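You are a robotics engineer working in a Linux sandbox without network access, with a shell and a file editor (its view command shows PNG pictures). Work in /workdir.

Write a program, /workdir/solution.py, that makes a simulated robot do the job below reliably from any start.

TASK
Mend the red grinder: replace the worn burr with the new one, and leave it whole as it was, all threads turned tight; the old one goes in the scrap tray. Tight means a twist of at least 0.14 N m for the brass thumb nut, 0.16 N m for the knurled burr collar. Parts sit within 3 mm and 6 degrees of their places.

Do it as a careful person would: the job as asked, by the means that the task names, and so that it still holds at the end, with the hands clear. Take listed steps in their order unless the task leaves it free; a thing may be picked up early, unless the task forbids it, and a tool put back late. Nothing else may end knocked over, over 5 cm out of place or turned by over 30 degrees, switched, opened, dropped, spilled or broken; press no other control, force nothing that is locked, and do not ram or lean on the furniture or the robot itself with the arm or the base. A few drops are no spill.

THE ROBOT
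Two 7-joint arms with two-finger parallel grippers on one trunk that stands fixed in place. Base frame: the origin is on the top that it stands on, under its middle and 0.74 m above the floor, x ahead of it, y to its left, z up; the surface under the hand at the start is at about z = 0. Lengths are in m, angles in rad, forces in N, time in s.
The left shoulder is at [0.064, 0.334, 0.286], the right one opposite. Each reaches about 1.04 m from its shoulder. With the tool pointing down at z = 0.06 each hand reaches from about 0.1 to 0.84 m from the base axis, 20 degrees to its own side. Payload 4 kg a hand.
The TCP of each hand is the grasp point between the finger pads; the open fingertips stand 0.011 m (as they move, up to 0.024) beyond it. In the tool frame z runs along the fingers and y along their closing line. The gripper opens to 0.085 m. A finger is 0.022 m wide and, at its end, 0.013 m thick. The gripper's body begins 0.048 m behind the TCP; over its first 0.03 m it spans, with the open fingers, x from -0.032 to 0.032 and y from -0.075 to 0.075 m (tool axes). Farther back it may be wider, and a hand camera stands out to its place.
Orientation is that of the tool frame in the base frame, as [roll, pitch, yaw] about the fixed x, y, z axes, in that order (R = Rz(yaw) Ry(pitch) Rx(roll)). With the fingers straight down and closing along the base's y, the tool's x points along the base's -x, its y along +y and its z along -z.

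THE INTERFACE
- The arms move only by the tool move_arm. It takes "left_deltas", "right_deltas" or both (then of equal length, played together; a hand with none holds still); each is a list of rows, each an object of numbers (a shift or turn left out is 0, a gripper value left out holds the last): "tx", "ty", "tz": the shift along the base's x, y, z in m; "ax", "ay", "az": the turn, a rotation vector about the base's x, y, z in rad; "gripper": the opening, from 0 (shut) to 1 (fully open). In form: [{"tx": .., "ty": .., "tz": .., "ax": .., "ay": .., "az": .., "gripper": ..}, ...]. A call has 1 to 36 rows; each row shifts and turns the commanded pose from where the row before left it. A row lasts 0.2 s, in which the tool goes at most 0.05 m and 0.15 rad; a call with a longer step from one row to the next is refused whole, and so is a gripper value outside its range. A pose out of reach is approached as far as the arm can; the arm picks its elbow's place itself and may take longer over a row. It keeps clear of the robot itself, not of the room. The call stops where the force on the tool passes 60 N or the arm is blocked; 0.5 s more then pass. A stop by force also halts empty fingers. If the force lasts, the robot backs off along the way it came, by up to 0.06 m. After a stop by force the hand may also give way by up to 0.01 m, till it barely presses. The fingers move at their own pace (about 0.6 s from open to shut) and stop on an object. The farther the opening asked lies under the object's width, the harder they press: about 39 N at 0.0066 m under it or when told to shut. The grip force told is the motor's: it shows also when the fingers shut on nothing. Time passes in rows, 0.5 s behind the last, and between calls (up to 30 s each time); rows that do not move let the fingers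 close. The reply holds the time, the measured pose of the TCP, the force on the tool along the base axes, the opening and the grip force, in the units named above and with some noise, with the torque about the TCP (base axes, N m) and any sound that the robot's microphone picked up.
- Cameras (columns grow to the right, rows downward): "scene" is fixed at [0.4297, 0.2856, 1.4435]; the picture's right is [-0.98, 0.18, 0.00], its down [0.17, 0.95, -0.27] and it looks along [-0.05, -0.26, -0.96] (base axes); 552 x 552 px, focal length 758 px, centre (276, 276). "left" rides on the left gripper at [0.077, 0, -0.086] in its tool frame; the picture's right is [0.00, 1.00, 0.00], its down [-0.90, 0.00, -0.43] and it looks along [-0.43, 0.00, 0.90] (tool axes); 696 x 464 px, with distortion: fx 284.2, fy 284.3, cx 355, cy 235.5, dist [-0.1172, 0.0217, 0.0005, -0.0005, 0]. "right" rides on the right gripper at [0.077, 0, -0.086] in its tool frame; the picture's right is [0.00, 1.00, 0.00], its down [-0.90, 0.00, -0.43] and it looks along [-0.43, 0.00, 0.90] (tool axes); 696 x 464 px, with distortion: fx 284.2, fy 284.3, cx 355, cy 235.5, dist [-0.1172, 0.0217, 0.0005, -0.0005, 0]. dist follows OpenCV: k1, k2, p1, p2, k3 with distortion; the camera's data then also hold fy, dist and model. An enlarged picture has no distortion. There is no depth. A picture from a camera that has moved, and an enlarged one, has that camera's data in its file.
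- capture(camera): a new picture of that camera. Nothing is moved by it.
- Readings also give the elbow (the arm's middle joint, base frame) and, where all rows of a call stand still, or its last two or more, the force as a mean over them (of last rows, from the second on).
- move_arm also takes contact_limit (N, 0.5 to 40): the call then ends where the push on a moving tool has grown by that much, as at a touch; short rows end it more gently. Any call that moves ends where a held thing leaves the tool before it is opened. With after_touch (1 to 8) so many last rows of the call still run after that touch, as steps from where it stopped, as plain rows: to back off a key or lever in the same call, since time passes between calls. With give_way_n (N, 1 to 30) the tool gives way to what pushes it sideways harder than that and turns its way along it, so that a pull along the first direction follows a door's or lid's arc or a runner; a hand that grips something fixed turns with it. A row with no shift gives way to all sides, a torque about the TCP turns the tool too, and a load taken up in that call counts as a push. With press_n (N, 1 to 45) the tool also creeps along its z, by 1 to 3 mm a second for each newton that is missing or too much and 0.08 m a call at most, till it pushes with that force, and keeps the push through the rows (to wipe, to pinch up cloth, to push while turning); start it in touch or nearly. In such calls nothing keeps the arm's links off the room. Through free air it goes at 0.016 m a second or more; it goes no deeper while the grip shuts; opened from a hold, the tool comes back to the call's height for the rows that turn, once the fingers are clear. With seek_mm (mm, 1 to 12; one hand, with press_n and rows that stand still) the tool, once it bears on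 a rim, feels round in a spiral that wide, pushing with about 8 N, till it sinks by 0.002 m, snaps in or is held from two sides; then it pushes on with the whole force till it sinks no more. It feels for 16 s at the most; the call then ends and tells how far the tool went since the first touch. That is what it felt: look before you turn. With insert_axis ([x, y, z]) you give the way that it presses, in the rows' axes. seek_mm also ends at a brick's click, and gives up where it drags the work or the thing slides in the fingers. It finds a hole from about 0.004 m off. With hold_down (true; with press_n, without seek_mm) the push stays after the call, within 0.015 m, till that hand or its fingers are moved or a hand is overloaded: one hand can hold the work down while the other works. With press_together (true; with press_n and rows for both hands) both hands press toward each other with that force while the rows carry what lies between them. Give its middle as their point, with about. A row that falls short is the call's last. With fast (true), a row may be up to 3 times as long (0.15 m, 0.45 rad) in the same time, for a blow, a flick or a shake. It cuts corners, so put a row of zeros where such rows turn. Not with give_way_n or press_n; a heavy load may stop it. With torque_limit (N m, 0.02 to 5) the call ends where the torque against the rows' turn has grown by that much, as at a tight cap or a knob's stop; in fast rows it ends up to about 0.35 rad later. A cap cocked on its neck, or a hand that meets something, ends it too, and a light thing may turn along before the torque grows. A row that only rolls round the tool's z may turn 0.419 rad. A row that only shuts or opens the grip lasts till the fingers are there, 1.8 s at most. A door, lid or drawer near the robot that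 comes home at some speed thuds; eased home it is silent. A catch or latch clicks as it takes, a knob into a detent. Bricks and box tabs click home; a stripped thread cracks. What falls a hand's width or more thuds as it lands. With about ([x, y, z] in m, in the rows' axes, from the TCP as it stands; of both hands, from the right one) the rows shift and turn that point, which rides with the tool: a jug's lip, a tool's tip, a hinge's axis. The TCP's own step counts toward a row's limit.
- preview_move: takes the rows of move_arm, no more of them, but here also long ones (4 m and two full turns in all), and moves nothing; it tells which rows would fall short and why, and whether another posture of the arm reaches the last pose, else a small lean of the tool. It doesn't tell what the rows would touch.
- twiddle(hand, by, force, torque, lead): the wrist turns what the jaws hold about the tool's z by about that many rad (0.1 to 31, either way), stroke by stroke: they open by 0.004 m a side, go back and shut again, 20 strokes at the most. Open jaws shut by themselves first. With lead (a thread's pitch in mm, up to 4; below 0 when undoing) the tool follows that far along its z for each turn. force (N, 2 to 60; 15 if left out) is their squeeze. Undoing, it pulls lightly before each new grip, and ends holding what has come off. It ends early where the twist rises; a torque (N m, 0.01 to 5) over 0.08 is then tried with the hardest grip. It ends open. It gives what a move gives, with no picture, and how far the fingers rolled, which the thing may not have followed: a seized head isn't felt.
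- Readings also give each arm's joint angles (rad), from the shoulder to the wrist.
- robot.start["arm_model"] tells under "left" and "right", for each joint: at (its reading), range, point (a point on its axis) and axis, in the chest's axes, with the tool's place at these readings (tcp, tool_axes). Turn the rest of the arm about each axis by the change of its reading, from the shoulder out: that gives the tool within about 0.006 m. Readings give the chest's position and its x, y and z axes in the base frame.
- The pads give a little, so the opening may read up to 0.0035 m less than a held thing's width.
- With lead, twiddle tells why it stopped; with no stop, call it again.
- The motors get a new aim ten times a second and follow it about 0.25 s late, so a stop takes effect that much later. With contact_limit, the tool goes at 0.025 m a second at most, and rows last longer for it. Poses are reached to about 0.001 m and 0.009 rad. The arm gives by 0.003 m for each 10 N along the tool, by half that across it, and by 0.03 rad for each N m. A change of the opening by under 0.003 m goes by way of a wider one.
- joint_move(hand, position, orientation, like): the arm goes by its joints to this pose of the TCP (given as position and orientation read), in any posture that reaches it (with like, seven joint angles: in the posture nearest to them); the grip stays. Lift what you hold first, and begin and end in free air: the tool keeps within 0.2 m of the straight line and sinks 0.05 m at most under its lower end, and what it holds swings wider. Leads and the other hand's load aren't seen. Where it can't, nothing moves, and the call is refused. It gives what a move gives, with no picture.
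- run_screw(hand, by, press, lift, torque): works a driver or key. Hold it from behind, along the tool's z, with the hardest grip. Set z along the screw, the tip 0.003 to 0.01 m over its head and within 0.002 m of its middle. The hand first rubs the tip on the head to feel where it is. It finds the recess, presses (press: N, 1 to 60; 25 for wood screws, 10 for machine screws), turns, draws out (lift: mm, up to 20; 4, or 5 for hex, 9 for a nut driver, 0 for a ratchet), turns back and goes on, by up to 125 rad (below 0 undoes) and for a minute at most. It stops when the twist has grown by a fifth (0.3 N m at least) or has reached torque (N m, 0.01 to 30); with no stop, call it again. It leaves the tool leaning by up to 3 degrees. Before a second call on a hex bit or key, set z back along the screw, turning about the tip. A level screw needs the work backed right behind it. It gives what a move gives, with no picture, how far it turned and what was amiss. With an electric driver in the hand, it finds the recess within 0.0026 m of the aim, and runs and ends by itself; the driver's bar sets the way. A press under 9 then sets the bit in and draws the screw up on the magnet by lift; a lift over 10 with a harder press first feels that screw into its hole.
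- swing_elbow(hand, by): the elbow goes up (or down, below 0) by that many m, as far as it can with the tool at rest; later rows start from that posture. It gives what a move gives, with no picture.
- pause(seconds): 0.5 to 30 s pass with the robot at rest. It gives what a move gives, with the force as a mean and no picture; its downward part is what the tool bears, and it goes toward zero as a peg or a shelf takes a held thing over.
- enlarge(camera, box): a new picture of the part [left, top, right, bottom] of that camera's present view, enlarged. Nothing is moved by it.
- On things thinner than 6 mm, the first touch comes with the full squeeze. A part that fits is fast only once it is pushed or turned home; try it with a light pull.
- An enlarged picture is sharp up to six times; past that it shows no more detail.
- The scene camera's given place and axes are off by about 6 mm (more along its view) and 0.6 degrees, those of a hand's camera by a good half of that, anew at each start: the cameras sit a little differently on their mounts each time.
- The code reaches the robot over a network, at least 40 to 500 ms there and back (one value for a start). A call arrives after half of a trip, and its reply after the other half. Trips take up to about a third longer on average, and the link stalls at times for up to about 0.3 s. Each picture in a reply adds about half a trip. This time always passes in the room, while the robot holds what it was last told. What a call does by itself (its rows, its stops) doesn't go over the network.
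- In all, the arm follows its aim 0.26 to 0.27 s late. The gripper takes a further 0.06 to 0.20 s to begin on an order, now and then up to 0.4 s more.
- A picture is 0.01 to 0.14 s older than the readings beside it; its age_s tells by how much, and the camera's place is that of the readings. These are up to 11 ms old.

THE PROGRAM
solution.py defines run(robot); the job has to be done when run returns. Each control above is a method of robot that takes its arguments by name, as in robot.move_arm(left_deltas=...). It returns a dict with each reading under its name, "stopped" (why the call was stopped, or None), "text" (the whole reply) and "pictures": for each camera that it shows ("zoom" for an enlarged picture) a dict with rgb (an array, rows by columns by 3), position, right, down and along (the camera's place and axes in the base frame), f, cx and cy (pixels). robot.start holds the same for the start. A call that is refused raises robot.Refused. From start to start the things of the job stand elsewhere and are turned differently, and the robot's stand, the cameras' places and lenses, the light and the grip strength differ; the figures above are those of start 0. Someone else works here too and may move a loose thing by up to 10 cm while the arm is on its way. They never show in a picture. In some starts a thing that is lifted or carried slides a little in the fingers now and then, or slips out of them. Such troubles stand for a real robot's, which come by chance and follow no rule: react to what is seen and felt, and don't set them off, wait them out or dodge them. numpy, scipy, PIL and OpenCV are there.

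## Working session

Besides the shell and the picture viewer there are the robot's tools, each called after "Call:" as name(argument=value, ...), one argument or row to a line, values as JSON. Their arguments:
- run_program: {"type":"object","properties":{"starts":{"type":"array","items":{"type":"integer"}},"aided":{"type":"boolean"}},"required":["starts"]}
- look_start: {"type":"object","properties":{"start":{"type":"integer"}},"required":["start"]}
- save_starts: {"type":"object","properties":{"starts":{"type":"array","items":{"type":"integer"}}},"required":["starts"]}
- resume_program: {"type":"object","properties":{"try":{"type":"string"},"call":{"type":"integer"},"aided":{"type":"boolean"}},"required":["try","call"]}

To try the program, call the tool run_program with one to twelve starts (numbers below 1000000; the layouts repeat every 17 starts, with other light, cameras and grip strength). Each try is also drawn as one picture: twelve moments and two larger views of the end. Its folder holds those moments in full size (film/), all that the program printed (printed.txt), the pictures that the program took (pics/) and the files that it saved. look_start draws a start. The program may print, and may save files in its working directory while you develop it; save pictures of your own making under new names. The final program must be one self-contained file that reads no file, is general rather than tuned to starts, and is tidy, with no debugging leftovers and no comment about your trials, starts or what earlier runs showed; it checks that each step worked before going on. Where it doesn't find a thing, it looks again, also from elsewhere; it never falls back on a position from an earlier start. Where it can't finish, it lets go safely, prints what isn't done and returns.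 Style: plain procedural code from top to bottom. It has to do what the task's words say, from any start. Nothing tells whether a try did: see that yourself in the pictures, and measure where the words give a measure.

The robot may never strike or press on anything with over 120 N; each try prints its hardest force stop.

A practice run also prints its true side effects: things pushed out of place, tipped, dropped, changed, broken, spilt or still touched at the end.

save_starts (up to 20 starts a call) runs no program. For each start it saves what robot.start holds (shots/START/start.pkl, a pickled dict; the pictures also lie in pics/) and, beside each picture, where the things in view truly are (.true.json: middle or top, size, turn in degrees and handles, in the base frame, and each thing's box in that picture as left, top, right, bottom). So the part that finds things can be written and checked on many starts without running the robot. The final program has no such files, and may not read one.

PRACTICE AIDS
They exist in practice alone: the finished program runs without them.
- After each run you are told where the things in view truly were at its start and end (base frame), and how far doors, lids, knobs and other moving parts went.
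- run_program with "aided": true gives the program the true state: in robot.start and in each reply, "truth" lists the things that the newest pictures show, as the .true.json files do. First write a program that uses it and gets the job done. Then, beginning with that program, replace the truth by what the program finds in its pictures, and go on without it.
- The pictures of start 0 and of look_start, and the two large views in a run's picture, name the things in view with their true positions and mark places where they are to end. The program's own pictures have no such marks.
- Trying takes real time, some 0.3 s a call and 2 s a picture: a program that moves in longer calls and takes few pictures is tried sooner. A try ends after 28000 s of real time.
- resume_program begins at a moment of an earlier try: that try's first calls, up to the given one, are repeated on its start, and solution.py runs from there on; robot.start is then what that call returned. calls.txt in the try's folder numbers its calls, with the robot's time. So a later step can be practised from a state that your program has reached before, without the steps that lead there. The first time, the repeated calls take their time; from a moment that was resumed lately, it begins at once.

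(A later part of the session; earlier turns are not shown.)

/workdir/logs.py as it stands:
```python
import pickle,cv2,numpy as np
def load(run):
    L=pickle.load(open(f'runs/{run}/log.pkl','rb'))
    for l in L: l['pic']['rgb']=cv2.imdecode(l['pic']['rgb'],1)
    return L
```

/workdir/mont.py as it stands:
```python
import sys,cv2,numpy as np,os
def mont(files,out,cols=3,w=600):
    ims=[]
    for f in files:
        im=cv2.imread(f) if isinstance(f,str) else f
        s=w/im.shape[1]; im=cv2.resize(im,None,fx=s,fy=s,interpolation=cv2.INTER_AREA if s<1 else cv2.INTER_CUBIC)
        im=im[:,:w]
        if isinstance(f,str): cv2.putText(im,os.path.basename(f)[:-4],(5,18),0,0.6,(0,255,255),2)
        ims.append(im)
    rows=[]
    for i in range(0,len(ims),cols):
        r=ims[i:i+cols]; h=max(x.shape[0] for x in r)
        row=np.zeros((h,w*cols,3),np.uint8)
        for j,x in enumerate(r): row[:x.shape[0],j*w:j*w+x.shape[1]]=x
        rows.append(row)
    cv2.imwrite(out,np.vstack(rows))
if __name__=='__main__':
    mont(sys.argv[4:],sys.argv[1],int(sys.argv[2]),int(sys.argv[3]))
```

```bash
cd /workdir && cat solution.py; for d in runs/011_start*; do echo "== $d"; cat $d/out.txt | cut -c1-220 | head -40; done
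```

```text
import numpy as np, cv2, time, pickle
from scipy.spatial.transform import Rotation as Rot
H='right'
arm={}
LOG=[]
T0=time.time()
def down(yaw): return Rot.from_euler('z',yaw)*Rot.from_matrix(np.diag([-1.,1,-1]))
def note(r):
    arm['r']=r; arm['at']=np.array(r[H+'_position']); arm['R']=Rot.from_euler('xyz',r[H+'_orientation']); return r
def sync():
    e=(arm['R']*down(arm['yaw']).inv()).as_rotvec()
    arm['yaw']+=e[2]; arm['aim']=arm['at'].copy(); arm['aimR']=arm['R']
def show(tag):
    r=arm['r']; e=(arm['R']*down(arm['yaw']).inv()).as_rotvec()
    print(tag,'W%.0f'%(time.time()-T0),'t',r['time_s'],r[H+'_position'],'yaw %.2f'%arm['yaw'],np.round(e,3),'F',r.get(H+'_mean force',r[H+'_force']),'M',r[H+'_ft_torque'][2],'o',r[H+'_opening'],r[H+'_grasp_force'],'j',r[H+'_joint angles'][0],r[H+'_joint angles'][2],r[H+'_joint angles'][6],(r['stopped'] or '')[:110],r.get('sound') or '')
def rows(robot,rs,**kw):
    rs=[{k:float(v) for k,v in r.items()} for r in rs]
    r=note(robot.move_arm(right_deltas=rs,**kw))
    n=len(rs)
    if r['stopped'] and 'in row' in r['stopped']: n=int(r['stopped'].split('in row')[1].split()[0].strip(':,'))
    for x in rs[:n]:
        arm['aim']=arm['aim']+[x.get(k,0) for k in ('tx','ty','tz')]; arm['aimR']=Rot.from_rotvec([x.get(k,0) for k in ('ax','ay','az')])*arm['aimR']; arm['yaw']+=x.get('az',0)
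    if r['stopped'] or 'press_n' in kw: sync()
    for l in r['text'].split('\n'):
        if not l.startswith(('left_','right_','chest','time_s','stopped')) and 'joints allow' not in l and 'head pan' not in l: print('      |',l)
    return r
def go(robot,p,yaw=None,grip=None,step=0.045,**kw):
    if yaw is None: yaw=arm['yaw']
    d=np.array(p)-arm['aim']; w=(down(arm['yaw'])*arm['aimR'].inv()).as_rotvec(); w[2]=yaw-arm['yaw']
    n=max(1,int(np.ceil(max(np.linalg.norm(d)/step,np.linalg.norm(w)/0.145))))
    row=dict(tx=d[0]/n,ty=d[1]/n,tz=d[2]/n,ax=0,ay=0,az=w[2]/n)
    rs=[dict(row) for i in range(n)]; rs[0].update(ax=w[0],ay=w[1])
    if grip is not None: rs[0]['gripper']=grip
    while rs:
        r=rows(robot,rs[:36],**kw); rs=rs[36:]
        if r['stopped']: break
    return r
def settle(robot,p):
    for i in range(4):
        e=np.array(p)-arm['at']
        if np.linalg.norm(e[:2])<0.0006 and abs(e[2])<0.001: break
        rows(robot,[dict(tx=0.7*e[0],ty=0.7*e[1],tz=0.7*e[2]),{}])
def grip(robot,g): return rows(robot,[dict(gripper=g),{},{}])
def look(robot,tag,name=None,box=None):
    r=robot.capture(camera=H) if box is None else robot.enlarge(camera=H,box=box)
    T={x['name']:x for x in r['truth']}
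    arm['T'].update(T)
    pic=r['pictures'][H if box is None else 'zoom']
    LOG.append(dict(tag=tag,pic=pic,at=arm['at'],R=arm['R'].as_matrix(),truth=dict(arm['T']),seen=list(T),opening=arm['r'][H+'_opening']))
    arm['pic']=pic if box is None else arm['pic']
    if name:
        t=T.get(name)
        print('   ',tag,name,t and (t['centre'],t['yaw'],t['tilt'],'rel',np.round(1000*(np.array(t['centre'])-arm['at']),1)))
    return T
def zoom(robot,tag,P,size,name=None):
    R=arm['R'].as_matrix(); q=R.T@(np.array(P)-arm['at'])-[0.077,0,-0.086]
    z=q@[-0.43,0,0.903]; x=q[1]/z; y=q@[-0.903,0,-0.43]/z; r2=x*x+y*y; s=1-0.1172*r2+0.0217*r2*r2
    u,v=355+284*x*s,235.5+284*y*s; k=max(39,284*size/z)
    return look(robot,tag,name,[int(max(0,u-k)),int(max(0,v-k)),int(min(696,u+k)),int(min(464,v+k))])
def xy(name): return np.array(arm['T'][name].get('centre',arm['T'][name].get('top'))[:2])
HIGH=0.30
def travel(robot,p,yaw=None,grip=None):
    if arm['aim'][2]<HIGH-0.005: go(robot,[*arm['aim'][:2],HIGH])
    go(robot,[p[0],p[1],HIGH],yaw,grip)
def free_yaw(p):
    g=xy('red grinder'); a=np.arctan2(*(p-g)[::-1])-np.pi
    a=(a+2.8+np.pi)%(2*np.pi)-np.pi-2.8
    return float(np.clip(a,-4.6,-0.8))
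def spot(taken):
    best=None
    for x in np.arange(0.16,0.7,0.02):
        for y in np.arange(-0.4,0.1,0.02):
            p=np.array([x,y])
            c=min([np.linalg.norm(p-xy('red grinder'))-0.10,np.linalg.norm(p-xy('new burr'))-0.02,np.linalg.norm(p-xy('scrap'))-0.06,np.linalg.norm(p)-0.08,np.linalg.norm(p-[0.06,-0.33])-0.08,(0.5-x-y)*0.7,(x+y+0.06)*0.7+0.0 if x>0.3 else y+0.35]+[np.linalg.norm(p-q)-0.03 for q in taken])
            s=min(c,0.1)-0.02*np.linalg.norm(p-xy('red grinder'))
            if best is None or s>best[0]: best=(s,p)
    print('spot',best); return best[1]
def put(robot,name,p,z,height,openg,yaw=None):
    yaw=free_yaw(p) if yaw is None else yaw
    travel(robot,p,yaw); show('carried'); look(robot,'carried',name)
    go(robot,[*p,z+0.012]); go(robot,[*p,z-0.015],step=0.002,contact_limit=3); show('put')
    grip(robot,openg); go(robot,[*arm['aim'][:2],height+0.06]); look(robot,'placed',name); zoom(robot,'placed',[*p,height],0.06 if height>0.04 else 0.035)
def pick(robot,name,z,height,openg):
    for k in range(4):
        p=xy(name); travel(robot,p,free_yaw(p),openg); look(robot,'high',name)
        if np.linalg.norm(p-xy(name))>0.005: continue
        go(robot,[*p,height+0.05]); zoom(robot,'hover',[*p,height],0.06 if height>0.04 else 0.035,name)
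        if np.linalg.norm(p-xy(name))>0.005: continue
        p=xy(name); go(robot,[*p,z],step=0.012); settle(robot,[*p,z]); grip(robot,0); show('picked')
        inhand(robot,'gripped',name,height-z)
        if arm['r'][H+'_opening']>0.01: return
        grip(robot,openg)
def inhand(robot,tag,name,dz):
    zoom(robot,tag,arm['at']+[0,0,dz],0.05 if 'funnel' in name or 'collar' in name else 0.025,name)
def unscrew(robot,name,g,z,pitch,openg):
    travel(robot,g,-4.6,openg); go(robot,[*g,z+0.05]); zoom(robot,'above',[*g,z-0.005],0.05,name); go(robot,[*g,z],step=0.012); settle(robot,[*g,z])
    for k in range(14):
        pre=[dict(tz=-0.0025),dict(gripper=openg)]+[dict(az=-0.41)]*10+[{}] if k else []
        r=rows(robot,pre+[dict(gripper=0)]+[dict(az=0.41,tz=pitch*0.41/6.283)]*10+[dict(tz=0.00125)]*2+[{}]*3); show('undo')
        if r[H+'_mean force'][2]>-(4.5 if 'collar' in name else 2.5):
            r=rows(robot,[dict(tz=0.00125)]*2+[{}]*3); show('pull')
            if r[H+'_mean force'][2]>-4.5: break
            rows(robot,[dict(tz=-0.0025)])
    go(robot,[*g,z+0.04],step=0.01); show('off'); inhand(robot,'lifted',name,0)
def seat(robot,name,g,z,top,dz,yaw):
    travel(robot,g,yaw); go(robot,[*g,top+0.015]); inhand(robot,'before',name,dz)
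    if arm['r'][H+'_opening']<0.01: raise RuntimeError('dropped')
    aim=g-(xy(name)-arm['at'][:2])
    go(robot,[*aim,top+0.004]); settle(robot,[*aim,top+0.004]); show('aimed')
    go(robot,[*arm['aim'][:2],z-0.008],step=0.0015,contact_limit=4); show('seat'); inhand(robot,'seated',name,dz)
    if arm['at'][2]>z+0.003:
        rows(robot,[{}]*3,press_n=6,seek_mm=4); show('seek'); inhand(robot,'seated',name,dz)
def screw(robot,name,g,pitch,openg,total):
    done=0
    for k in range(16):
        pre=[dict(gripper=openg)]+[dict(az=0.41)]*10+[{},dict(gripper=0)] if k else []
        if pre: rows(robot,pre); settle(robot,[*g,arm['at'][2]]) if k==1 else None
        fast=int(np.clip((total-1.0-done)/0.41,0,10)); slow=min(int((10-fast)*0.41/0.12),26)
        y0=arm['yaw']
        r=rows(robot,[dict(az=-0.41,tz=-pitch*0.41/6.283)]*fast+[dict(az=-0.12,tz=-pitch*0.12/6.283)]*slow,torque_limit=0.2); done+=y0-arm['yaw']; show('screw %.2f'%done)
        if r['stopped']: break
    for k in range(12):
        r=rows(robot,[dict(az=-0.02)]); print('tight',round(arm['yaw'],3),r[H+'_ft_torque'][2])
        if r[H+'_ft_torque'][2]>0.3: break
    grip(robot,openg); go(robot,[*g,arm['aim'][2]+0.05]); zoom(robot,'done',[*g,arm['aim'][2]-0.055],0.05,name)
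def moved(tag):
    for n,t in arm['T'].items():
        c=np.array(t.get('centre',t.get('top')))
        o=arm.setdefault('old',{}).setdefault(n,c)
        if np.linalg.norm(c-o)>0.003: print('MOVED',tag,arm['r']['time_s'],n,o,c,t['yaw'],t.get('tilt')); arm['old'][n]=c
def drop(robot,name,p,z):
    travel(robot,p+[0.0,-0.08],-1.6); go(robot,[*(p+[0.0,-0.08]),z])
    rows(robot,[dict(ty=0.03)]*1+[dict(ty=0.03,gripper=1)]+[dict(ty=0.03)]*3); rows(robot,[{}]*5)
    go(robot,[*p,HIGH],-1.6); look(robot,'fell',name); zoom(robot,'fell',[*p,0.02],0.12,name); q=xy(name)
    if arm['T'][name]['centre'][2]<0: return
    for yaw in (-1.6,-3.2):
        go(robot,[q[0]+0.03*np.cos(yaw),q[1]+0.03*np.sin(yaw),HIGH],yaw); rows(robot,[{}]); zoom(robot,'fellclose',[*q,0.02],0.06,name)
def job(robot):
    note(robot.start); arm['yaw']=0; sync(); arm['T']={x['name']:x for x in robot.start['truth']}; moved('start')
    d=np.array([0.27,0.45,0.45])-robot.start['left_position']; n=int(np.linalg.norm(d)/0.045)+1
    note(robot.move_arm(left_deltas=[dict(tx=d[0]/n,ty=d[1]/n,tz=d[2]/n)]*n))
    note(robot.joint_move(hand='right',position=[0.38,-0.2,0.45],orientation=[float(x) for x in down(-np.pi/2).as_euler('xyz')],like=[0.4,0.2,0,1.4,0,1.6,1.1])); arm['yaw']=-np.pi/2; sync()
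    look(robot,'survey'); show('survey'); moved('s1')
    go(robot,[0.30,0.08,0.45]); look(robot,'survey'); show('survey'); moved('s2')
    g=xy('bean funnel')
    for yaw,z,off in ((-0.8,0.38,0.0),(-2.3,0.30,0.04),(-3.9,0.36,0.05),(-3.9,0.285,0)):
        go(robot,[g[0]+off*np.cos(yaw),g[1]+off*np.sin(yaw),z],yaw); rows(robot,[{}]); look(robot,'cal'); zoom(robot,'cal',[*g,0.251],0.045); moved('cal')
        g=xy('bean funnel')
    taken=[]
    for i in range(2): taken.append(spot(taken))
    F,C,N='bean funnel','knurled burr collar','brass thumb nut'
    go(robot,[*g,0.243],step=0.012); settle(robot,[*g,0.243]); grip(robot,0); show('funnel'); inhand(robot,'gripped',F,0.008); moved('grip')
    go(robot,[*g,0.27],step=0.005); show('lift')
    drop(robot,F,taken[0],0.25); moved('f')
    travel(robot,xy('scrap'),-1.6); look(robot,'tray'); moved('tray')
    pick(robot,'new burr',0.0245,0.024,0.7); moved('burr')
    drop(robot,'new burr',taken[1],0.22); moved('b')
def run(robot):
    import sys; sys.stdout=open('out.txt','w')
    try: job(robot)
    except RuntimeError as e:
        print('FAILED',e); travel(robot,[0.3,-0.1]); look(robot,'lost')
    finally:
        for l in LOG: l['pic']=dict(l['pic'],rgb=cv2.imencode('.png',l['pic']['rgb'])[1])
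        pickle.dump(LOG,open('log.pkl','wb')); sys.stdout.flush()
== runs/011_start0
survey W9 t 7.7 [0.3804, -0.1996, 0.4501] yaw -1.57 [-0.002  0.002  0.   ] F [-0.2, 0.1, 0.1] M 0.01 o 0.0853 0.1 j 0.447 0.073 1.196  
survey W12 t 9.7 [0.2969, 0.0797, 0.4488] yaw -1.57 [-0.005  0.002  0.001] F [-0.1, 0.9, 0.2] M 0.01 o 0.0853 0.1 j 0.913 -0.269 0.449  
spot (np.float64(0.09599980000499976), array([ 0.48, -0.34]))
spot (np.float64(0.09596), array([ 0.28, -0.18]))
funnel W45 t 26.8 [0.4465, -0.138, 0.2435] yaw -3.90 [-0.005 -0.003  0.   ] F [0.11, -0.06, 0.15] M 0.0 o 0.0597 38.3 j 0.576 0.157 -1.164  
    gripped bean funnel ([0.446, -0.138, 0.223], 86.0, 0, 'rel', array([ -0.5,   0. , -20.5]))
lift W51 t 28.7 [0.4458, -0.1377, 0.2698] yaw -3.90 [-0.005 -0.003  0.   ] F [0.6, -0.5, -0.7] M 0.0 o 0.0597 38.8 j 0.579 0.159 -1.169  
      | heard: thud
    fell bean funnel ([0.52, -0.413, 0.03], -147.0, 90, 'rel', array([  39.9,  -73.5, -267.5]))
    fell bean funnel ([0.52, -0.413, 0.03], -147.0, 90, 'rel', array([  39.9,  -73.5, -267.5]))
    fellclose bean funnel ([0.52, -0.413, 0.03], -147.0, 90, 'rel', array([   1.2,   27.9, -268.6]))
    fellclose bean funnel ([0.52, -0.413, 0.03], -147.0, 90, 'rel', array([  29.7,   -1. , -269.4]))
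MOVED f 46.0 bean funnel [ 0.446 -0.138  0.223] [ 0.52  -0.413  0.03 ] -147.0 90
    high new burr ([0.299, 0.038, 0.012], -159.0, 0, 'rel', array([   1.6,   -0.4, -288.6]))
    hover new burr ([0.299, 0.038, 0.012], -159.0, 0, 'rel', array([  1. ,   1.4, -61.4]))
picked W97 t 62.0 [0.2994, 0.0375, 0.0246] yaw -0.80 [0.005 0.    0.004] F [-0.2, -0.09, -0.04] M -0.02 o 0.0337 39.2 j 0.742 -0.368 0.942  
    gripped new burr ([0.299, 0.038, 0.012], -159.0, 0, 'rel', array([ -0.4,   0.5, -12.6]))
      | heard: thud
    fell new burr ([0.259, -0.178, 0.012], -90.0, 180, 'rel', array([ -19.5,    2.6, -286.3]))
    fell new burr ([0.259, -0.178, 0.012], -90.0, 180, 'rel', array([ -19.5,    2.6, -286.3]))
    fellclose new burr ([0.259, -0.178, 0.012], -90.0, 180, 'rel', array([   3.4,   29.8, -286.8]))
    fellclose new burr ([0.259, -0.178, 0.012], -90.0, 180, 'rel', array([  30.7,    0.7, -287.7]))
MOVED b 78.0 new burr [0.299 0.038 0.012] [ 0.259 -0.178  0.012] -90.0 180
== runs/011_start10
survey W10 t 7.8 [0.38, -0.2004, 0.4498] yaw -1.57 [-0.     0.002  0.   ] F [0.0, -0.1, -0.1] M -0.01 o 0.0853 0.1 j 0.447 0.073 1.199  
survey W14 t 10.7 [0.3004, 0.0803, 0.4494] yaw -1.57 [ 0.    -0.001 -0.001] F [0.2, -0.4, 0.3] M 0.0 o 0.0853 0.1 j 0.909 -0.262 0.459  
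spot (np.float64(0.09595599208705027), array([ 0.4, -0.3]))
spot (np.float64(0.0959264266300949), array([ 0.3, -0.2]))
funnel W52 t 32.3 [0.4562, -0.1272, 0.2432] yaw -3.90 [-0.001 -0.    -0.005] F [0.08, 0.06, -0.07] M 0.01 o 0.0597 42.3 j 0.332 -0.199 -1.311  
    gripped bean funnel ([0.456, -0.127, 0.223], 108.0, 0, 'rel', array([ -0.2,   0.2, -20.2]))
lift W58 t 35.0 [0.4568, -0.125, 0.2696] yaw -3.90 [-0.001 -0.    -0.005] F [0.4, 0.3, -1.3] M -0.01 o 0.0597 42.0 j 0.337 -0.199 -1.309  
      | heard: thud
    fell bean funnel ([0.563, -0.389, 0.029], 2.0, 73, 'rel', array([ 162.3,  -89.2, -270.3]))
    fell bean funnel ([0.559, -0.395, 0.029], 23.0, 73, 'rel', array([ 158.3,  -95.2, -270.3]))
    fellclose bean funnel ([0.532, -0.42, 0.029], 36.0, 73, 'rel', array([ -29.5,    3.6, -270.3]))
    fellclose bean funnel ([0.532, -0.42, 0.029], 36.0, 73, 'rel', array([   3. ,  -27.9, -270.1]))
MOVED f 51.8 bean funnel [ 0.456 -0.127  0.223] [ 0.532 -0.42   0.029] 36.0 73
    high new burr ([0.339, 0.123, 0.012], 30.0, 0, 'rel', array([   1.9,   -2. , -287.5]))
    hover new burr ([0.339, 0.123, 0.012], 30.0, 0, 'rel', array([ -0.4,  -0.9, -61.3]))
picked W104 t 66.3 [0.339, 0.1233, 0.0249] yaw -1.02 [ 0.001  0.002 -0.003] F [-0.18, 0.07, -0.11] M -0.01 o 0.0339 42.7 j 0.707 -0.55 0.651  
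    gripped new burr ([0.339, 0.123, 0.012], 30.0, 0, 'rel', array([  0. ,  -0.3, -12.9]))
      | heard: thud
    fell new burr ([0.308, -0.236, 0.012], -6.0, 0, 'rel', array([  10.2,  -37.8, -287.8]))
    fell new burr ([0.308, -0.236, 0.012], -6.0, 0, 'rel', array([  10.2,  -37.8, -287.8]))
    fellclose new burr ([0.308, -0.236, 0.012], -6.0, 0, 'rel', array([   1.2,   29.1, -287.3]))
    fellclose new burr ([0.308, -0.236, 0.012], -6.0, 0, 'rel', array([  29.5,   -2.8, -287.5]))
MOVED b 82.6 new burr [0.339 0.123 0.012] [ 0.308 -0.236  0.012] -6.0 0
== runs/011_start11
survey W15 t 15.6 [0.3795, -0.2005, 0.4502] yaw -1.57 [0.004 0.002 0.   ] F [0.3, -0.5, -1.0] M 0.01 o 0.0848 0.0 j 0.401 0.028 1.194  
survey W19 t 18.6 [0.3002, 0.0802, 0.45] yaw -1.57 [-0.003 -0.004 -0.002] F [-0.1, 0.2, 0.1] M 0.01 o 0.0848 0.0 j 0.937 -0.213 0.468  
spot (np.float64(0.09598079609872802), array([ 0.52, -0.28]))
spot (np.float64(0.09596292184866333), array([ 0.16, -0.1 ]))
funnel W53 t 38.7 [0.3163, -0.1958, 0.2431] yaw -3.90 [0.006 0.004 0.004] F [-0.34, -0.45, 1.37] M 0.02 o 0.0599 38.8 j 0.166 -0.316 -1.239  
< truncated lines 220-291 >
... [0.35, -0.37, 1.13] M -0.02 o 0.0598 40.7 j 0.291 0.154 -0.88  
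    gripped bean funnel ([0.437, -0.265, 0.223], -175.0, 0, 'rel', array([ -0.5,   0.6, -21.1]))
lift W58 t 39.9 [0.4376, -0.2663, 0.2691] yaw -3.90 [-0.001 -0.006  0.   ] F [0.7, -0.3, -0.6] M 0.03 o 0.0598 40.6 j 0.291 0.155 -0.885  
      | heard: thud
    fell bean funnel ([0.661, -0.337, 0.029], -69.0, 73, 'rel', array([  39.2,  -17.2, -271.1]))
    fell bean funnel ([0.661, -0.337, 0.029], -69.0, 73, 'rel', array([  39.2,  -17.2, -271.1]))
    fellclose bean funnel ([0.661, -0.337, 0.029], -69.0, 73, 'rel', array([  -0.9,   31.2, -269.6]))
    fellclose bean funnel ([0.661, -0.337, 0.029], -69.0, 73, 'rel', array([  30. ,   -1.5, -270.2]))
MOVED f 55.8 bean funnel [ 0.437 -0.266  0.223] [ 0.661 -0.337  0.029] -69.0 73
    high new burr ([0.269, -0.115, 0.012], -178.0, 0, 'rel', array([   0.7,    0.7, -287.4]))
    hover new burr ([0.269, -0.115, 0.012], -178.0, 0, 'rel', array([  1.1,  -0.4, -62.9]))
picked W102 t 67.2 [0.2694, -0.115, 0.0245] yaw -0.80 [0.005 0.007 0.   ] F [0.05, -0.06, 0.21] M -0.01 o 0.0333 40.9 j 0.642 -0.19 1.159  
    gripped new burr ([0.269, -0.114, 0.012], -178.0, 0, 'rel', array([ -0.4,   1. , -12.5]))
      | heard: thud
    fell new burr ([0.214, -0.277, 0.012], 114.0, 0, 'rel', array([  -7.8,  -39.3, -286. ]))
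    fell new burr ([0.214, -0.277, 0.012], 114.0, 0, 'rel', array([  -7.8,  -39.3, -286. ]))
    fellclose new burr ([0.214, -0.277, 0.012], 114.0, 0, 'rel', array([  -1.1,   28.3, -287.2]))
    fellclose new burr ([0.214, -0.277, 0.012], 114.0, 0, 'rel', array([  29.4,   -1.7, -286.6]))
MOVED b 84.8 new burr [ 0.269 -0.115  0.012] [ 0.214 -0.277  0.012] 114.0 0
== runs/011_start3
survey W17 t 17.0 [0.38, -0.2003, 0.4494] yaw -1.57 [ 0.     0.002 -0.   ] F [0.1, -0.2, 0.3] M -0.01 o 0.0854 0.0 j 0.257 -0.141 1.173  
survey W21 t 19.9 [0.3016, 0.0801, 0.4521] yaw -1.57 [ 0.     0.001 -0.002] F [-0.4, 0.7, 0.5] M -0.01 o 0.0854 0.1 j 0.908 -0.267 0.456  
spot (np.float64(0.09597160081421913), array([ 0.26, -0.24]))
spot (np.float64(0.0959537671841576), array([ 0.6, -0.4]))
funnel W57 t 39.7 [0.43, -0.2529, 0.2433] yaw -3.90 [-0.003 -0.     0.004] F [-0.03, 0.0, 0.23] M 0.01 o 0.06 43.9 j 0.293 0.11 -0.927  
    gripped bean funnel ([0.43, -0.253, 0.223], 91.0, 0, 'rel', array([  0. ,  -0.1, -20.3]))
lift W63 t 41.7 [0.4298, -0.2526, 0.2704] yaw -3.90 [-0.003 -0.     0.004] F [-0.2, -0.4, -0.8] M 0.04 o 0.06 43.6 j 0.295 0.11 -0.932  
      | heard: thud
    fell bean funnel ([0.201, -0.298, 0.029], -116.0, 73, 'rel', array([ -59.4,  -57.5, -271.8]))
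    fell bean funnel ([0.201, -0.298, 0.029], -116.0, 73, 'rel', array([ -59.4,  -57.5, -271.8]))
    fellclose bean funnel ([0.201, -0.298, 0.029], -116.0, 73, 'rel', array([   1.,   30., -271.]))
    fellclose bean funnel ([0.201, -0.298, 0.029], -116.0, 73, 'rel', array([  29.2,   -0.9, -271.5]))
MOVED f 58.2 bean funnel [ 0.43  -0.253  0.223] [ 0.201 -0.298  0.029] -116.0 73
    high new burr ([0.369, -0.053, 0.012], 69.0, 0, 'rel', array([  -0.5,    1.6, -288.2]))
    hover new burr ([0.369, -0.053, 0.012], 69.0, 0, 'rel', array([ -0.2,   0.9, -61.2]))
picked W106 t 69.6 [0.3689, -0.053, 0.0249] yaw -1.14 [-0.004 -0.001  0.   ] F [0.0, 0.09, 0.32] M 0.02 o 0.0327 44.3 j 0.173 -0.871 0.379  
    gripped new burr ([0.369, -0.053, 0.012], 69.0, 0, 'rel', array([  0.1,   0. , -12.9]))
      | heard: thud
    fell new burr ([0.601, -0.391, 0.014], -23.0, 115, 'rel', array([-1.000e-01,  9.800e+00, -2.862e+02]))
    fell new burr ([0.601, -0.391, 0.014], -23.0, 115, 'rel', array([-1.000e-01,  9.800e+00, -2.862e+02]))
    fellclose new burr ([0.601, -0.391, 0.014], -23.0, 115, 'rel', array([  -0.3,   31.1, -285.8]))
    fellclose new burr ([0.601, -0.391, 0.014], -23.0, 115, 'rel', array([ 2.910e+01, -1.000e-01, -2.858e+02]))
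MOVED b 88.0 new burr [ 0.369 -0.053  0.012] [ 0.601 -0.391  0.014] -23.0 115
== runs/011_start5
survey W14 t 15.1 [0.3804, -0.1997, 0.4503] yaw -1.57 [-0.005 -0.001 -0.   ] F [0.7, 0.2, 0.0] M 0.01 o 0.0853 0.0 j 0.311 -0.086 1.175  
survey W18 t 18.0 [0.3004, 0.0779, 0.4501] yaw -1.57 [0.004 0.004 0.   ] F [0.3, -0.7, -0.4] M 0.0 o 0.0853 0.0 j 0.908 -0.251 0.463  
spot (np.float64(0.09598353389159078), array([ 0.64, -0.4 ]))
spot (np.float64(0.09595179051925423), array([ 0.3 , -0.22]))
funnel W55 t 40.9 [0.4761, -0.2785, 0.243] yaw -3.90 [-0.004 -0.005  0.   ] F [-0.06, 0.0, 0.05] M 0.0 o 0.0598 43.1 j 0.323 0.267 -0.789  
    gripped bean funnel ([0.476, -0.278, 0.223], 131.0, 0, 'rel', array([ -0.1,   0.5, -20. ]))
lift W60 t 43.0 [0.4757, -0.2768, 0.27] yaw -3.90 [-0.005 -0.003  0.002] F [-0.2, 0.0, 0.0] M 0.0 o 0.0598 42.7 j 0.328 0.267 -0.803  
      | heard: thud
    fell bean funnel ([0.609, -0.392, 0.03], -128.0, 90, 'rel', array([ -28.4,    6.2, -270.5]))
    fell bean funnel ([0.609, -0.392, 0.03], -128.0, 90, 'rel', array([ -28.4,    6.2, -270.5]))
    fellclose bean funnel ([0.609, -0.392, 0.03], -128.0, 90, 'rel', array([   1.7,   29. , -270. ]))
    fellclose bean funnel ([0.609, -0.392, 0.03], -128.0, 90, 'rel', array([  30.6,   -2.2, -269.7]))
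MOVED f 60.5 bean funnel [ 0.476 -0.278  0.223] [ 0.609 -0.392  0.03 ] -128.0 90
    high new burr ([0.291, -0.078, 0.012], 137.0, 0, 'rel', array([   1.2,    0.3, -287.6]))
    hover new burr ([0.291, -0.078, 0.012], 137.0, 0, 'rel', array([ -0.3,   0.4, -60.1]))
picked W104 t 72.7 [0.2907, -0.0781, 0.0243] yaw -0.80 [0.004 0.003 0.004] F [-0.1, -0.19, -0.24] M 0.04 o 0.0341 44.2 j 0.489 -0.457 0.827  
    gripped new burr ([0.291, -0.078, 0.012], 137.0, 0, 'rel', array([  0.3,   0.1, -12.3]))
      | heard: thud
    fell new burr ([0.321, -0.075, 0.014], -130.0, 115, 'rel', array([  22.4,  146.6, -284.9]))
    fell new burr ([0.321, -0.075, 0.014], -130.0, 115, 'rel', array([  22.4,  146.6, -284.9]))
    fellclose new burr ([0.321, -0.075, 0.014], -130.0, 115, 'rel', array([   3. ,   31.7, -285.2]))
    fellclose new burr ([0.321, -0.075, 0.014], -130.0, 115, 'rel', array([  29.8,   -1.1, -285.2]))
MOVED b 88.7 new burr [ 0.291 -0.078  0.012] [ 0.321 -0.075  0.014] -130.0 115
== runs/011_start6
survey W9 t 7.5 [0.3802, -0.2002, 0.4494] yaw -1.57 [-0.004 -0.002  0.   ] F [0.3, -0.1, 0.0] M -0.01 o 0.0853 0.1 j 0.442 0.065 1.194  
survey W13 t 10.3 [0.3006, 0.0823, 0.4522] yaw -1.57 [ 0.001  0.005 -0.004] F [-1.0, 0.4, 0.7] M 0.0 o 0.0853 0.0 j 0.913 -0.258 0.454  
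spot (np.float64(0.09598896522079402), array([ 0.18, -0.14]))
spot (np.float64(0.09595322350505987), array([ 0.42, -0.26]))
funnel W45 t 27.9 [0.3429, -0.0868, 0.2439] yaw -3.90 [-0.002 -0.005  0.002] F [-0.13, -0.01, 1.22] M -0.01 o 0.0595 42.9 j 0.559 -0.185 -1.52  
    gripped bean funnel ([0.343, -0.087, 0.223], 133.0, 0, 'rel', array([  0.1,  -0.2, -20.9]))
lift W50 t 29.7 [0.3438, -0.0848, 0.2708] yaw -3.90 [-0.001 -0.006  0.002] F [-0.1, 0.6, -0.8] M 0.04 o 0.0595 42.6 j 0.56 -0.187 -1.515  
      | heard: thud
    fell bean funnel ([0.024, -0.083, 0.028], -135.0, 180, 'rel', array([-156.9,   54.7, -270.4]))
    fell bean funnel ([0.024, -0.083, 0.028], -135.0, 180, 'rel', array([-156.9,   54.7, -270.4]))
    fellclose bean funnel ([0.024, -0.083, 0.028], -135.0, 180, 'rel', array([   0.6,   29. , -274. ]))
    fellclose bean funnel ([0.024, -0.083, 0.028], -135.0, 180, 'rel', array([  28.9,   -2.7, -272.7]))
MOVED f 46.1 bean funnel [ 0.343 -0.087  0.223] [ 0.024 -0.083  0.028] -135.0 180
    high new burr ([0.261, 0.046, 0.012], 61.0, 0, 'rel', array([   0.9,   -1.4, -288.1]))
    hover new burr ([0.261, 0.046, 0.012], 61.0, 0, 'rel', array([ -0.2,  -2.5, -61.6]))
picked W97 t 60.4 [0.2608, 0.0465, 0.024] yaw -0.81 [ 0.003  0.    -0.001] F [0.38, 0.39, 0.11] M 0.01 o 0.0334 43.0 j -1.799 -2.672 1.822  
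    gripped new burr ([0.261, 0.046, 0.012], 61.0, 0, 'rel', array([  0.2,  -0.5, -12. ]))
      | heard: thud
    fell new burr ([0.434, -0.275, 0.012], -8.0, 0, 'rel', array([  13. ,  -16.3, -287.1]))
    fell new burr ([0.434, -0.275, 0.012], -8.0, 0, 'rel', array([  13. ,  -16.3, -287.1]))
    fellclose new burr ([0.434, -0.275, 0.012], -8.0, 0, 'rel', array([ 1.000e-01,  2.870e+01, -2.867e+02]))
    fellclose new burr ([0.434, -0.275, 0.012], -8.0, 0, 'rel', array([  29.2,   -1.7, -288.5]))
MOVED b 78.5 new burr [0.261 0.046 0.012] [ 0.434 -0.275  0.012] -8.0 0
== runs/011_start7
survey W9 t 8.3 [0.38, -0.1996, 0.4498] yaw -1.57 [-0.002 -0.002  0.   ] F [0.6, -0.1, -0.4] M 0.0 o 0.0852 0.1 j 0.431 0.052 1.19  
survey W13 t 11.7 [0.3005, 0.0778, 0.4501] yaw -1.57 [ 0.004 -0.001 -0.002] F [0.0, 0.3, 0.3] M 0.03 o 0.0852 0.0 j 0.906 -0.26 0.459  
spot (np.float64(0.09596232740306994), array([ 0.5 , -0.28]))
spot (np.float64(0.09341526006587961), array([ 0.64, -0.3 ]))
funnel W47 t 34.2 [0.3206, -0.1601, 0.2437] yaw -3.90 [ 0.001 -0.004 -0.001] F [0.03, 0.13, 0.46] M -0.03 o 0.0601 34.7 j 0.283 -0.318 -1.374  
    gripped bean funnel ([0.32, -0.16, 0.223], 115.0, 0, 'rel', array([ -0.6,   0.1, -20.7]))
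lift W52 t 36.7 [0.3207, -0.1601, 0.2702] yaw -3.90 [ 0.001 -0.004 -0.001] F [0.9, 0.7, -1.5] M -0.01 o 0.0601 34.5 j 0.278 -0.314 -1.36  
      | heard: thud
    fell bean funnel ([0.391, -0.363, 0.028], 18.0, 180, 'rel', array([-108.6,  -82.8, -273.5]))
    fell bean funnel ([0.391, -0.363, 0.028], 18.0, 180, 'rel', array([-108.6,  -82.8, -273.5]))
    fellclose bean funnel ([0.391, -0.363, 0.028], 18.0, 180, 'rel', array([   2.2,   30. , -272.9]))
    fellclose bean funnel ([0.391, -0.363, 0.028], 18.0, 180, 'rel', array([  29.9,   -1.3, -271.9]))
MOVED f 57.9 bean funnel [ 0.32  -0.16   0.223] [ 0.391 -0.363  0.028] 18.0 180
    high new burr ([0.341, 0.059, 0.012], -152.0, 0, 'rel', array([ 2.000e-01,  1.600e+00, -2.869e+02]))
    hover new burr ([0.341, 0.059, 0.012], -152.0, 0, 'rel', array([  2.7,   0.3, -59.7]))
picked W100 t 71.5 [0.3412, 0.0586, 0.0241] yaw -1.53 [ 0.002  0.001 -0.001] F [0.1, -0.2, 0.12] M 0.01 o 0.0341 34.3 j 0.525 -0.684 0.031  
    gripped new burr ([0.341, 0.059, 0.012], -152.0, 0, 'rel', array([ -0.2,   0.4, -12.1]))
      | heard: thud
    fell new burr ([0.636, -0.333, 0.012], -155.0, 0, 'rel', array([  -5.4,  -32.8, -286.6]))
    fell new burr ([0.636, -0.333, 0.012], -155.0, 0, 'rel', array([  -5.4,  -32.8, -286.6]))
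    fellclose new burr ([0.636, -0.333, 0.012], -155.0, 0, 'rel', array([ 1.000e-01,  2.880e+01, -2.874e+02]))
    fellclose new burr ([0.636, -0.333, 0.012], -155.0, 0, 'rel', array([  30.1,   -1.3, -286.4]))
MOVED b 93.2 new burr [0.341 0.059 0.012] [ 0.636 -0.333  0.012] -155.0 0
== runs/011_start8
survey W10 t 7.9 [0.3802, -0.1999, 0.4498] yaw -1.57 [-0.     0.004  0.   ] F [0.3, 0.3, 0.0] M -0.07 o 0.0853 0.0 j 0.438 0.065 1.199  
survey W14 t 10.8 [0.3, 0.0796, 0.4517] yaw -1.57 [ 0.    -0.006 -0.005] F [0.0, -0.5, -0.3] M 0.03 o 0.0853 0.0 j 0.911 -0.269 0.452  
spot (np.float64(0.09598204031876875), array([ 0.48, -0.38]))
spot (np.float64(0.09598204031876875), array([ 0.66, -0.32]))
funnel W48 t 30.3 [0.4872, -0.1985, 0.2433] yaw -3.90 [-0.003  0.002 -0.001] F [-0.08, -0.04, -0.09] M 0.01 o 0.0595 43.2 j 0.475 0.253 -0.96  
    gripped bean funnel ([0.487, -0.198, 0.223], 122.0, 0, 'rel', array([ -0.2,   0.5, -20.3]))
lift W53 t 32.2 [0.4867, -0.198, 0.2694] yaw -3.90 [-0.004  0.001 -0.001] F [0.0, -0.2, -0.7] M -0.02 o 0.0595 43.2 j 0.478 0.255 -0.969  
      | heard: thud
    fell bean funnel ([0.49, -0.372, 0.028], -98.0, 0, 'rel', array([   9.4,    7.8, -271.2]))
    fell bean funnel ([0.49, -0.372, 0.028], -98.0, 0, 'rel', array([   9.4,    7.8, -271.2]))
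    fellclose bean funnel ([0.49, -0.372, 0.028], -98.0, 0, 'rel', array([   0.7,   29.3, -270.6]))
    fellclose bean funnel ([0.49, -0.372, 0.028], -98.0, 0, 'rel', array([  29.6,   -1.1, -270.9]))
MOVED f 49.2 bean funnel [ 0.487 -0.198  0.223] [ 0.49  -0.372  0.028] -98.0 0
    high new burr ([0.407, 0.082, 0.012], 104.0, 0, 'rel', array([-2.000e-01,  1.200e+00, -2.857e+02]))
    hover new burr ([0.407, 0.082, 0.012], 104.0, 0, 'rel', array([ -1.1,   0.9, -60. ]))
picked W95 t 60.2 [0.4071, 0.082, 0.0243] yaw -1.19 [ 0.    -0.006 -0.007] F [0.25, 0.21, 0.1] M -0.01 o 0.0335 43.8 j 0.702 -0.293 0.827  
    gripped new burr ([0.407, 0.082, 0.012], 104.0, 0, 'rel', array([ -0.1,   0. , -12.3]))
      | heard: thud
    fell new burr ([0.655, -0.352, 0.012], 65.0, 0, 'rel', array([  -6. ,  -30.8, -286.2]))
    fell new burr ([0.655, -0.352, 0.012], 65.0, 0, 'rel', array([  -6. ,  -30.8, -286.2]))
    fellclose new burr ([0.655, -0.352, 0.012], 65.0, 0, 'rel', array([-1.00e-01,  3.08e+01, -2.86e+02]))
    fellclose new burr ([0.655, -0.352, 0.012], 65.0, 0, 'rel', array([ 2.900e+01, -1.000e-01, -2.866e+02]))
MOVED b 76.7 new burr [0.407 0.082 0.012] [ 0.655 -0.352  0.012] 65.0 0
== runs/011_start9
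survey W14 t 15.6 [0.3801, -0.1995, 0.4501] yaw -1.57 [-0.004 -0.001 -0.   ] F [0.0, -0.1, -1.0] M -0.01 o 0.0852 0.0 j 0.321 -0.075 1.175  
survey W18 t 18.0 [0.3017, 0.0807, 0.4482] yaw -1.57 [ 0.004 -0.002  0.007] F [-0.3, -0.3, -0.8] M -0.01 o 0.0852 0.1 j 0.915 -0.25 0.464  
spot (np.float64(0.095975872765431), array([ 0.48, -0.36]))
spot (np.float64(0.09596), array([ 0.16, -0.16]))
funnel W52 t 37.1 [0.332, -0.216, 0.2432] yaw -3.90 [-0.007 -0.006  0.004] F [-0.1, -0.07, 0.48] M 0.0 o 0.0596 42.3 j 0.105 -0.311 -1.182  
    gripped bean funnel ([0.332, -0.216, 0.223], 122.0, 0, 'rel', array([  0. ,   0. , -20.2]))
lift W57 t 39.1 [0.3326, -0.2165, 0.2692] yaw -3.90 [-0.007 -0.006  0.004] F [0.2, 0.6, -1.2] M -0.01 o 0.0596 42.6 j 0.099 -0.305 -1.166  
      | heard: thud
    fell bean funnel ([0.492, -0.418, 0.028], -98.0, 0, 'rel', array([  11.4,  -57.1, -271.2]))
    fell bean funnel ([0.492, -0.418, 0.028], -98.0, 0, 'rel', array([  11.4,  -57.1, -271.2]))
    fellclose bean funnel ([0.492, -0.418, 0.028], -98.0, 0, 'rel', array([   2.8,   29.8, -271.7]))
    fellclose bean funnel ([0.492, -0.418, 0.028], -98.0, 0, 'rel', array([  29.6,   -1.7, -271.3]))
MOVED f 57.6 bean funnel [ 0.332 -0.216  0.223] [ 0.492 -0.418  0.028] -98.0 0
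    high new burr ([0.324, -0.052, 0.012], -19.0, 0, 'rel', array([  -0.3,   -3.1, -287.7]))
    hover new burr ([0.324, -0.052, 0.012], -19.0, 0, 'rel', array([ -0.3,  -1.8, -59.2]))
picked W104 t 74.5 [0.3235, -0.0521, 0.0249] yaw -1.34 [ 0.005 -0.     0.004] F [0.01, 0.21, 0.17] M 0.01 o 0.0342 42.8 j 0.543 -0.37 0.496  
    gripped new burr ([0.324, -0.052, 0.012], -19.0, 0, 'rel', array([  0.5,   0.1, -12.9]))
      | heard: thud
    fell new burr ([0.169, -0.191, 0.012], -37.0, 0, 'rel', array([   6.3,  -29.3, -285.7]))
    fell new burr ([0.169, -0.191, 0.012], -37.0, 0, 'rel', array([   6.3,  -29.3, -285.7]))
    fellclose new burr ([0.169, -0.191, 0.012], -37.0, 0, 'rel', array([  -1.1,   31.3, -284.9]))
    fellclose new burr ([0.169, -0.191, 0.012], -37.0, 0, 'rel', array([  29.6,   -1.3, -287.5]))
MOVED b 91.4 new burr [ 0.324 -0.052  0.012] [ 0.169 -0.191  0.012] -37.0 0
```

```bash
cd /workdir && grep -h -E "MOVED|\|" runs/011_start*/out.txt | grep -v thud | cut -c1-170; for s in 11 13 14; do echo == $s; grep -E "high|hover|picked" runs/011_start$s/out.txt | cut -c1-150; done; cat start0/pics/000_right.json | head -60; python3 -c "
import json;print(json.dumps(json.load(open('shots/0/pics/000_scene.true.json')))[:2500])" ; ls shots/0 shots/0/pics
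```

```text
MOVED f 46.0 bean funnel [ 0.446 -0.138  0.223] [ 0.52  -0.413  0.03 ] -147.0 90
MOVED b 78.0 new burr [0.299 0.038 0.012] [ 0.259 -0.178  0.012] -90.0 180
MOVED f 51.8 bean funnel [ 0.456 -0.127  0.223] [ 0.532 -0.42   0.029] 36.0 73
MOVED b 82.6 new burr [0.339 0.123 0.012] [ 0.308 -0.236  0.012] -6.0 0
MOVED f 57.7 bean funnel [ 0.316 -0.196  0.223] [ 0.464 -0.324  0.03 ] -69.0 90
MOVED b 87.6 new burr [0.132 0.176 0.012] [ 0.134 -0.096  0.012] -48.0 0
MOVED f 46.3 bean funnel [ 0.366 -0.147  0.223] [ 0.46  -0.287  0.029] -77.0 73
MOVED b 76.7 new burr [0.318 0.157 0.012] [ 0.181 -0.11   0.012] -29.0 0
MOVED f 60.1 bean funnel [ 0.372 -0.037  0.223] [ 0.671 -0.231  0.028] -86.0 180
MOVED b 101.8 new burr [ 0.329 -0.17   0.012] [ 0.192 -0.058  0.012] -121.0 0
MOVED f 55.8 bean funnel [ 0.437 -0.266  0.223] [ 0.661 -0.337  0.029] -69.0 73
MOVED b 84.8 new burr [ 0.269 -0.115  0.012] [ 0.214 -0.277  0.012] 114.0 0
MOVED f 58.2 bean funnel [ 0.43  -0.253  0.223] [ 0.201 -0.298  0.029] -116.0 73
MOVED b 88.0 new burr [ 0.369 -0.053  0.012] [ 0.601 -0.391  0.014] -23.0 115
MOVED f 60.5 bean funnel [ 0.476 -0.278  0.223] [ 0.609 -0.392  0.03 ] -128.0 90
MOVED b 88.7 new burr [ 0.291 -0.078  0.012] [ 0.321 -0.075  0.014] -130.0 115
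MOVED f 46.1 bean funnel [ 0.343 -0.087  0.223] [ 0.024 -0.083  0.028] -135.0 180
MOVED b 78.5 new burr [0.261 0.046 0.012] [ 0.434 -0.275  0.012] -8.0 0
MOVED f 57.9 bean funnel [ 0.32  -0.16   0.223] [ 0.391 -0.363  0.028] 18.0 180
MOVED b 93.2 new burr [0.341 0.059 0.012] [ 0.636 -0.333  0.012] -155.0 0
MOVED f 49.2 bean funnel [ 0.487 -0.198  0.223] [ 0.49  -0.372  0.028] -98.0 0
MOVED b 76.7 new burr [0.407 0.082 0.012] [ 0.655 -0.352  0.012] 65.0 0
MOVED f 57.6 bean funnel [ 0.332 -0.216  0.223] [ 0.492 -0.418  0.028] -98.0 0
MOVED b 91.4 new burr [ 0.324 -0.052  0.012] [ 0.169 -0.191  0.012] -37.0 0
== 11
    high new burr ([0.132, 0.176, 0.012], -8.0, 0, 'rel', array([   2.2,   -3.8, -286.7]))
    hover new burr ([0.132, 0.176, 0.012], -8.0, 0, 'rel', array([  0.8,  -1.7, -60.7]))
picked W104 t 70.9 [0.1325, 0.1762, 0.0244] yaw -1.04 [-0.001 -0.005  0.003] F [-0.22, 0.13, -0.07] M -0.03 o 0.0336 38.7 j 1.1 -0.562 0.182  
== 13
    high new burr ([0.318, 0.157, 0.012], -38.0, 0, 'rel', array([   1.4,    5.2, -287.9]))
    hover new burr ([0.318, 0.157, 0.012], -38.0, 0, 'rel', array([  0.9,   2.9, -61.5]))
picked W94 t 60.0 [0.3174, 0.1568, 0.0252] yaw -1.36 [ 0.002  0.001 -0.002] F [-0.34, 0.03, 0.01] M 0.01 o 0.0335 44.9 j 0.651 -0.85 0.087  
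== 14
    high new burr ([0.329, -0.17, 0.012], 47.0, 0, 'rel', array([   1.1,    0. , -287.2]))
    hover new burr ([0.329, -0.17, 0.012], 47.0, 0, 'rel', array([  1. ,   0.7, -60.6]))
picked W114 t 77.8 [0.3289, -0.1697, 0.0249] yaw -4.60 [0.002 0.004 0.002] F [-0.21, -0.29, 0.05] M 0.0 o 0.033 43.0 j 0.705 0.234 -1.522  
{"position": [0.2459, -0.1936, 0.4778], "right": [-0.0001, 1.0, -0.0006], "down": [0.903, 0.0004, 0.4297], "along": [0.4297, -0.0005, -0.903], "f": 284.2, "cx": 355.0, "cy": 235.5, "fy": 284.3, "dist": [-0.1172, 0.0217, 0.0005, -0.0005, 0], "model": "radial", "age_s": 0.033}{"time_s": 0.0, "things": [{"name": "red grinder", "centre": [0.478, -0.14, 0.093], "size": [0.12, 0.187, 0.186], "yaw": 86.0, "tilt": 0, "foot_top_z": [0.0, 0.186], "box": [171, 215, 263, 295]}, {"name": "new burr", "centre": [0.299, 0.038, 0.012], "size": [0.034, 0.034, 0.024], "yaw": -159.0, "tilt": 0, "foot_top_z": [0.0, 0.024], "box": [317, 326, 334, 344]}, {"name": "bean funnel", "centre": [0.446, -0.138, 0.223], "size": [0.06, 0.06, 0.056], "yaw": 86.0, "tilt": 0, "foot_top_z": [0.195, 0.251], "box": [209, 203, 246, 243]}, {"name": "brass thumb nut", "centre": [0.446, -0.138, 0.183], "size": [0.021, 0.021, 0.015], "yaw": 86.0, "tilt": 0, "foot_top_z": [0.176, 0.191], "box": [224, 226, 236, 236]}, {"name": "knurled burr collar", "centre": [0.446, -0.138, 0.173], "size": [0.06, 0.06, 0.066], "yaw": 86.0, "tilt": 0, "foot_top_z": [0.14, 0.206], "box": [212, 222, 248, 256]}, {"name": "scrap", "top": [0.156, 0.099, 0.004], "size": [0.124, 0.094], "yaw": 135.0}]}
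shots/0:
pics
start.pkl

shots/0/pics:
000_left.json
000_left.png
000_left.true.json
000_right.json
000_right.png
000_right.true.json
000_scene.json
000_scene.png
000_scene.true.json
```

```bash
cd /workdir && cat > t1.py <<'E'
from logs import load
from mont import mont
ims=[]
for s in (0,3,5,6,7,8):
    L=load(f'011_start{s}')
    ims+=[l['pic']['rgb'][:,:,::-1].copy() for l in L if l['tag']=='survey']
print([(l['tag'],l['pic']['rgb'].shape) for l in L])
mont(ims,'v/a.png',3,600)
E
python3 t1.py
```

```text
[('survey', (464, 696, 3)), ('survey', (464, 696, 3)), ('cal', (464, 696, 3)), ('cal', (460, 696, 3)), ('cal', (464, 696, 3)), ('cal', (460, 696, 3)), ('cal', (464, 696, 3)), ('cal', (460, 696, 3)), ('cal', (464, 696, 3)), ('cal', (460, 696, 3)), ('gripped', (460, 696, 3)), ('fell', (464, 696, 3)), ('fell', (460, 696, 3)), ('fellclose', (460, 696, 3)), ('fellclose', (460, 696, 3)), ('tray', (464, 696, 3)), ('high', (464, 696, 3)), ('hover', (460, 696, 3)), ('gripped', (460, 696, 3)), ('fell', (464, 696, 3)), ('fell', (460, 696, 3)), ('fellclose', (460, 696, 3)), ('fellclose', (460, 696, 3))]
```

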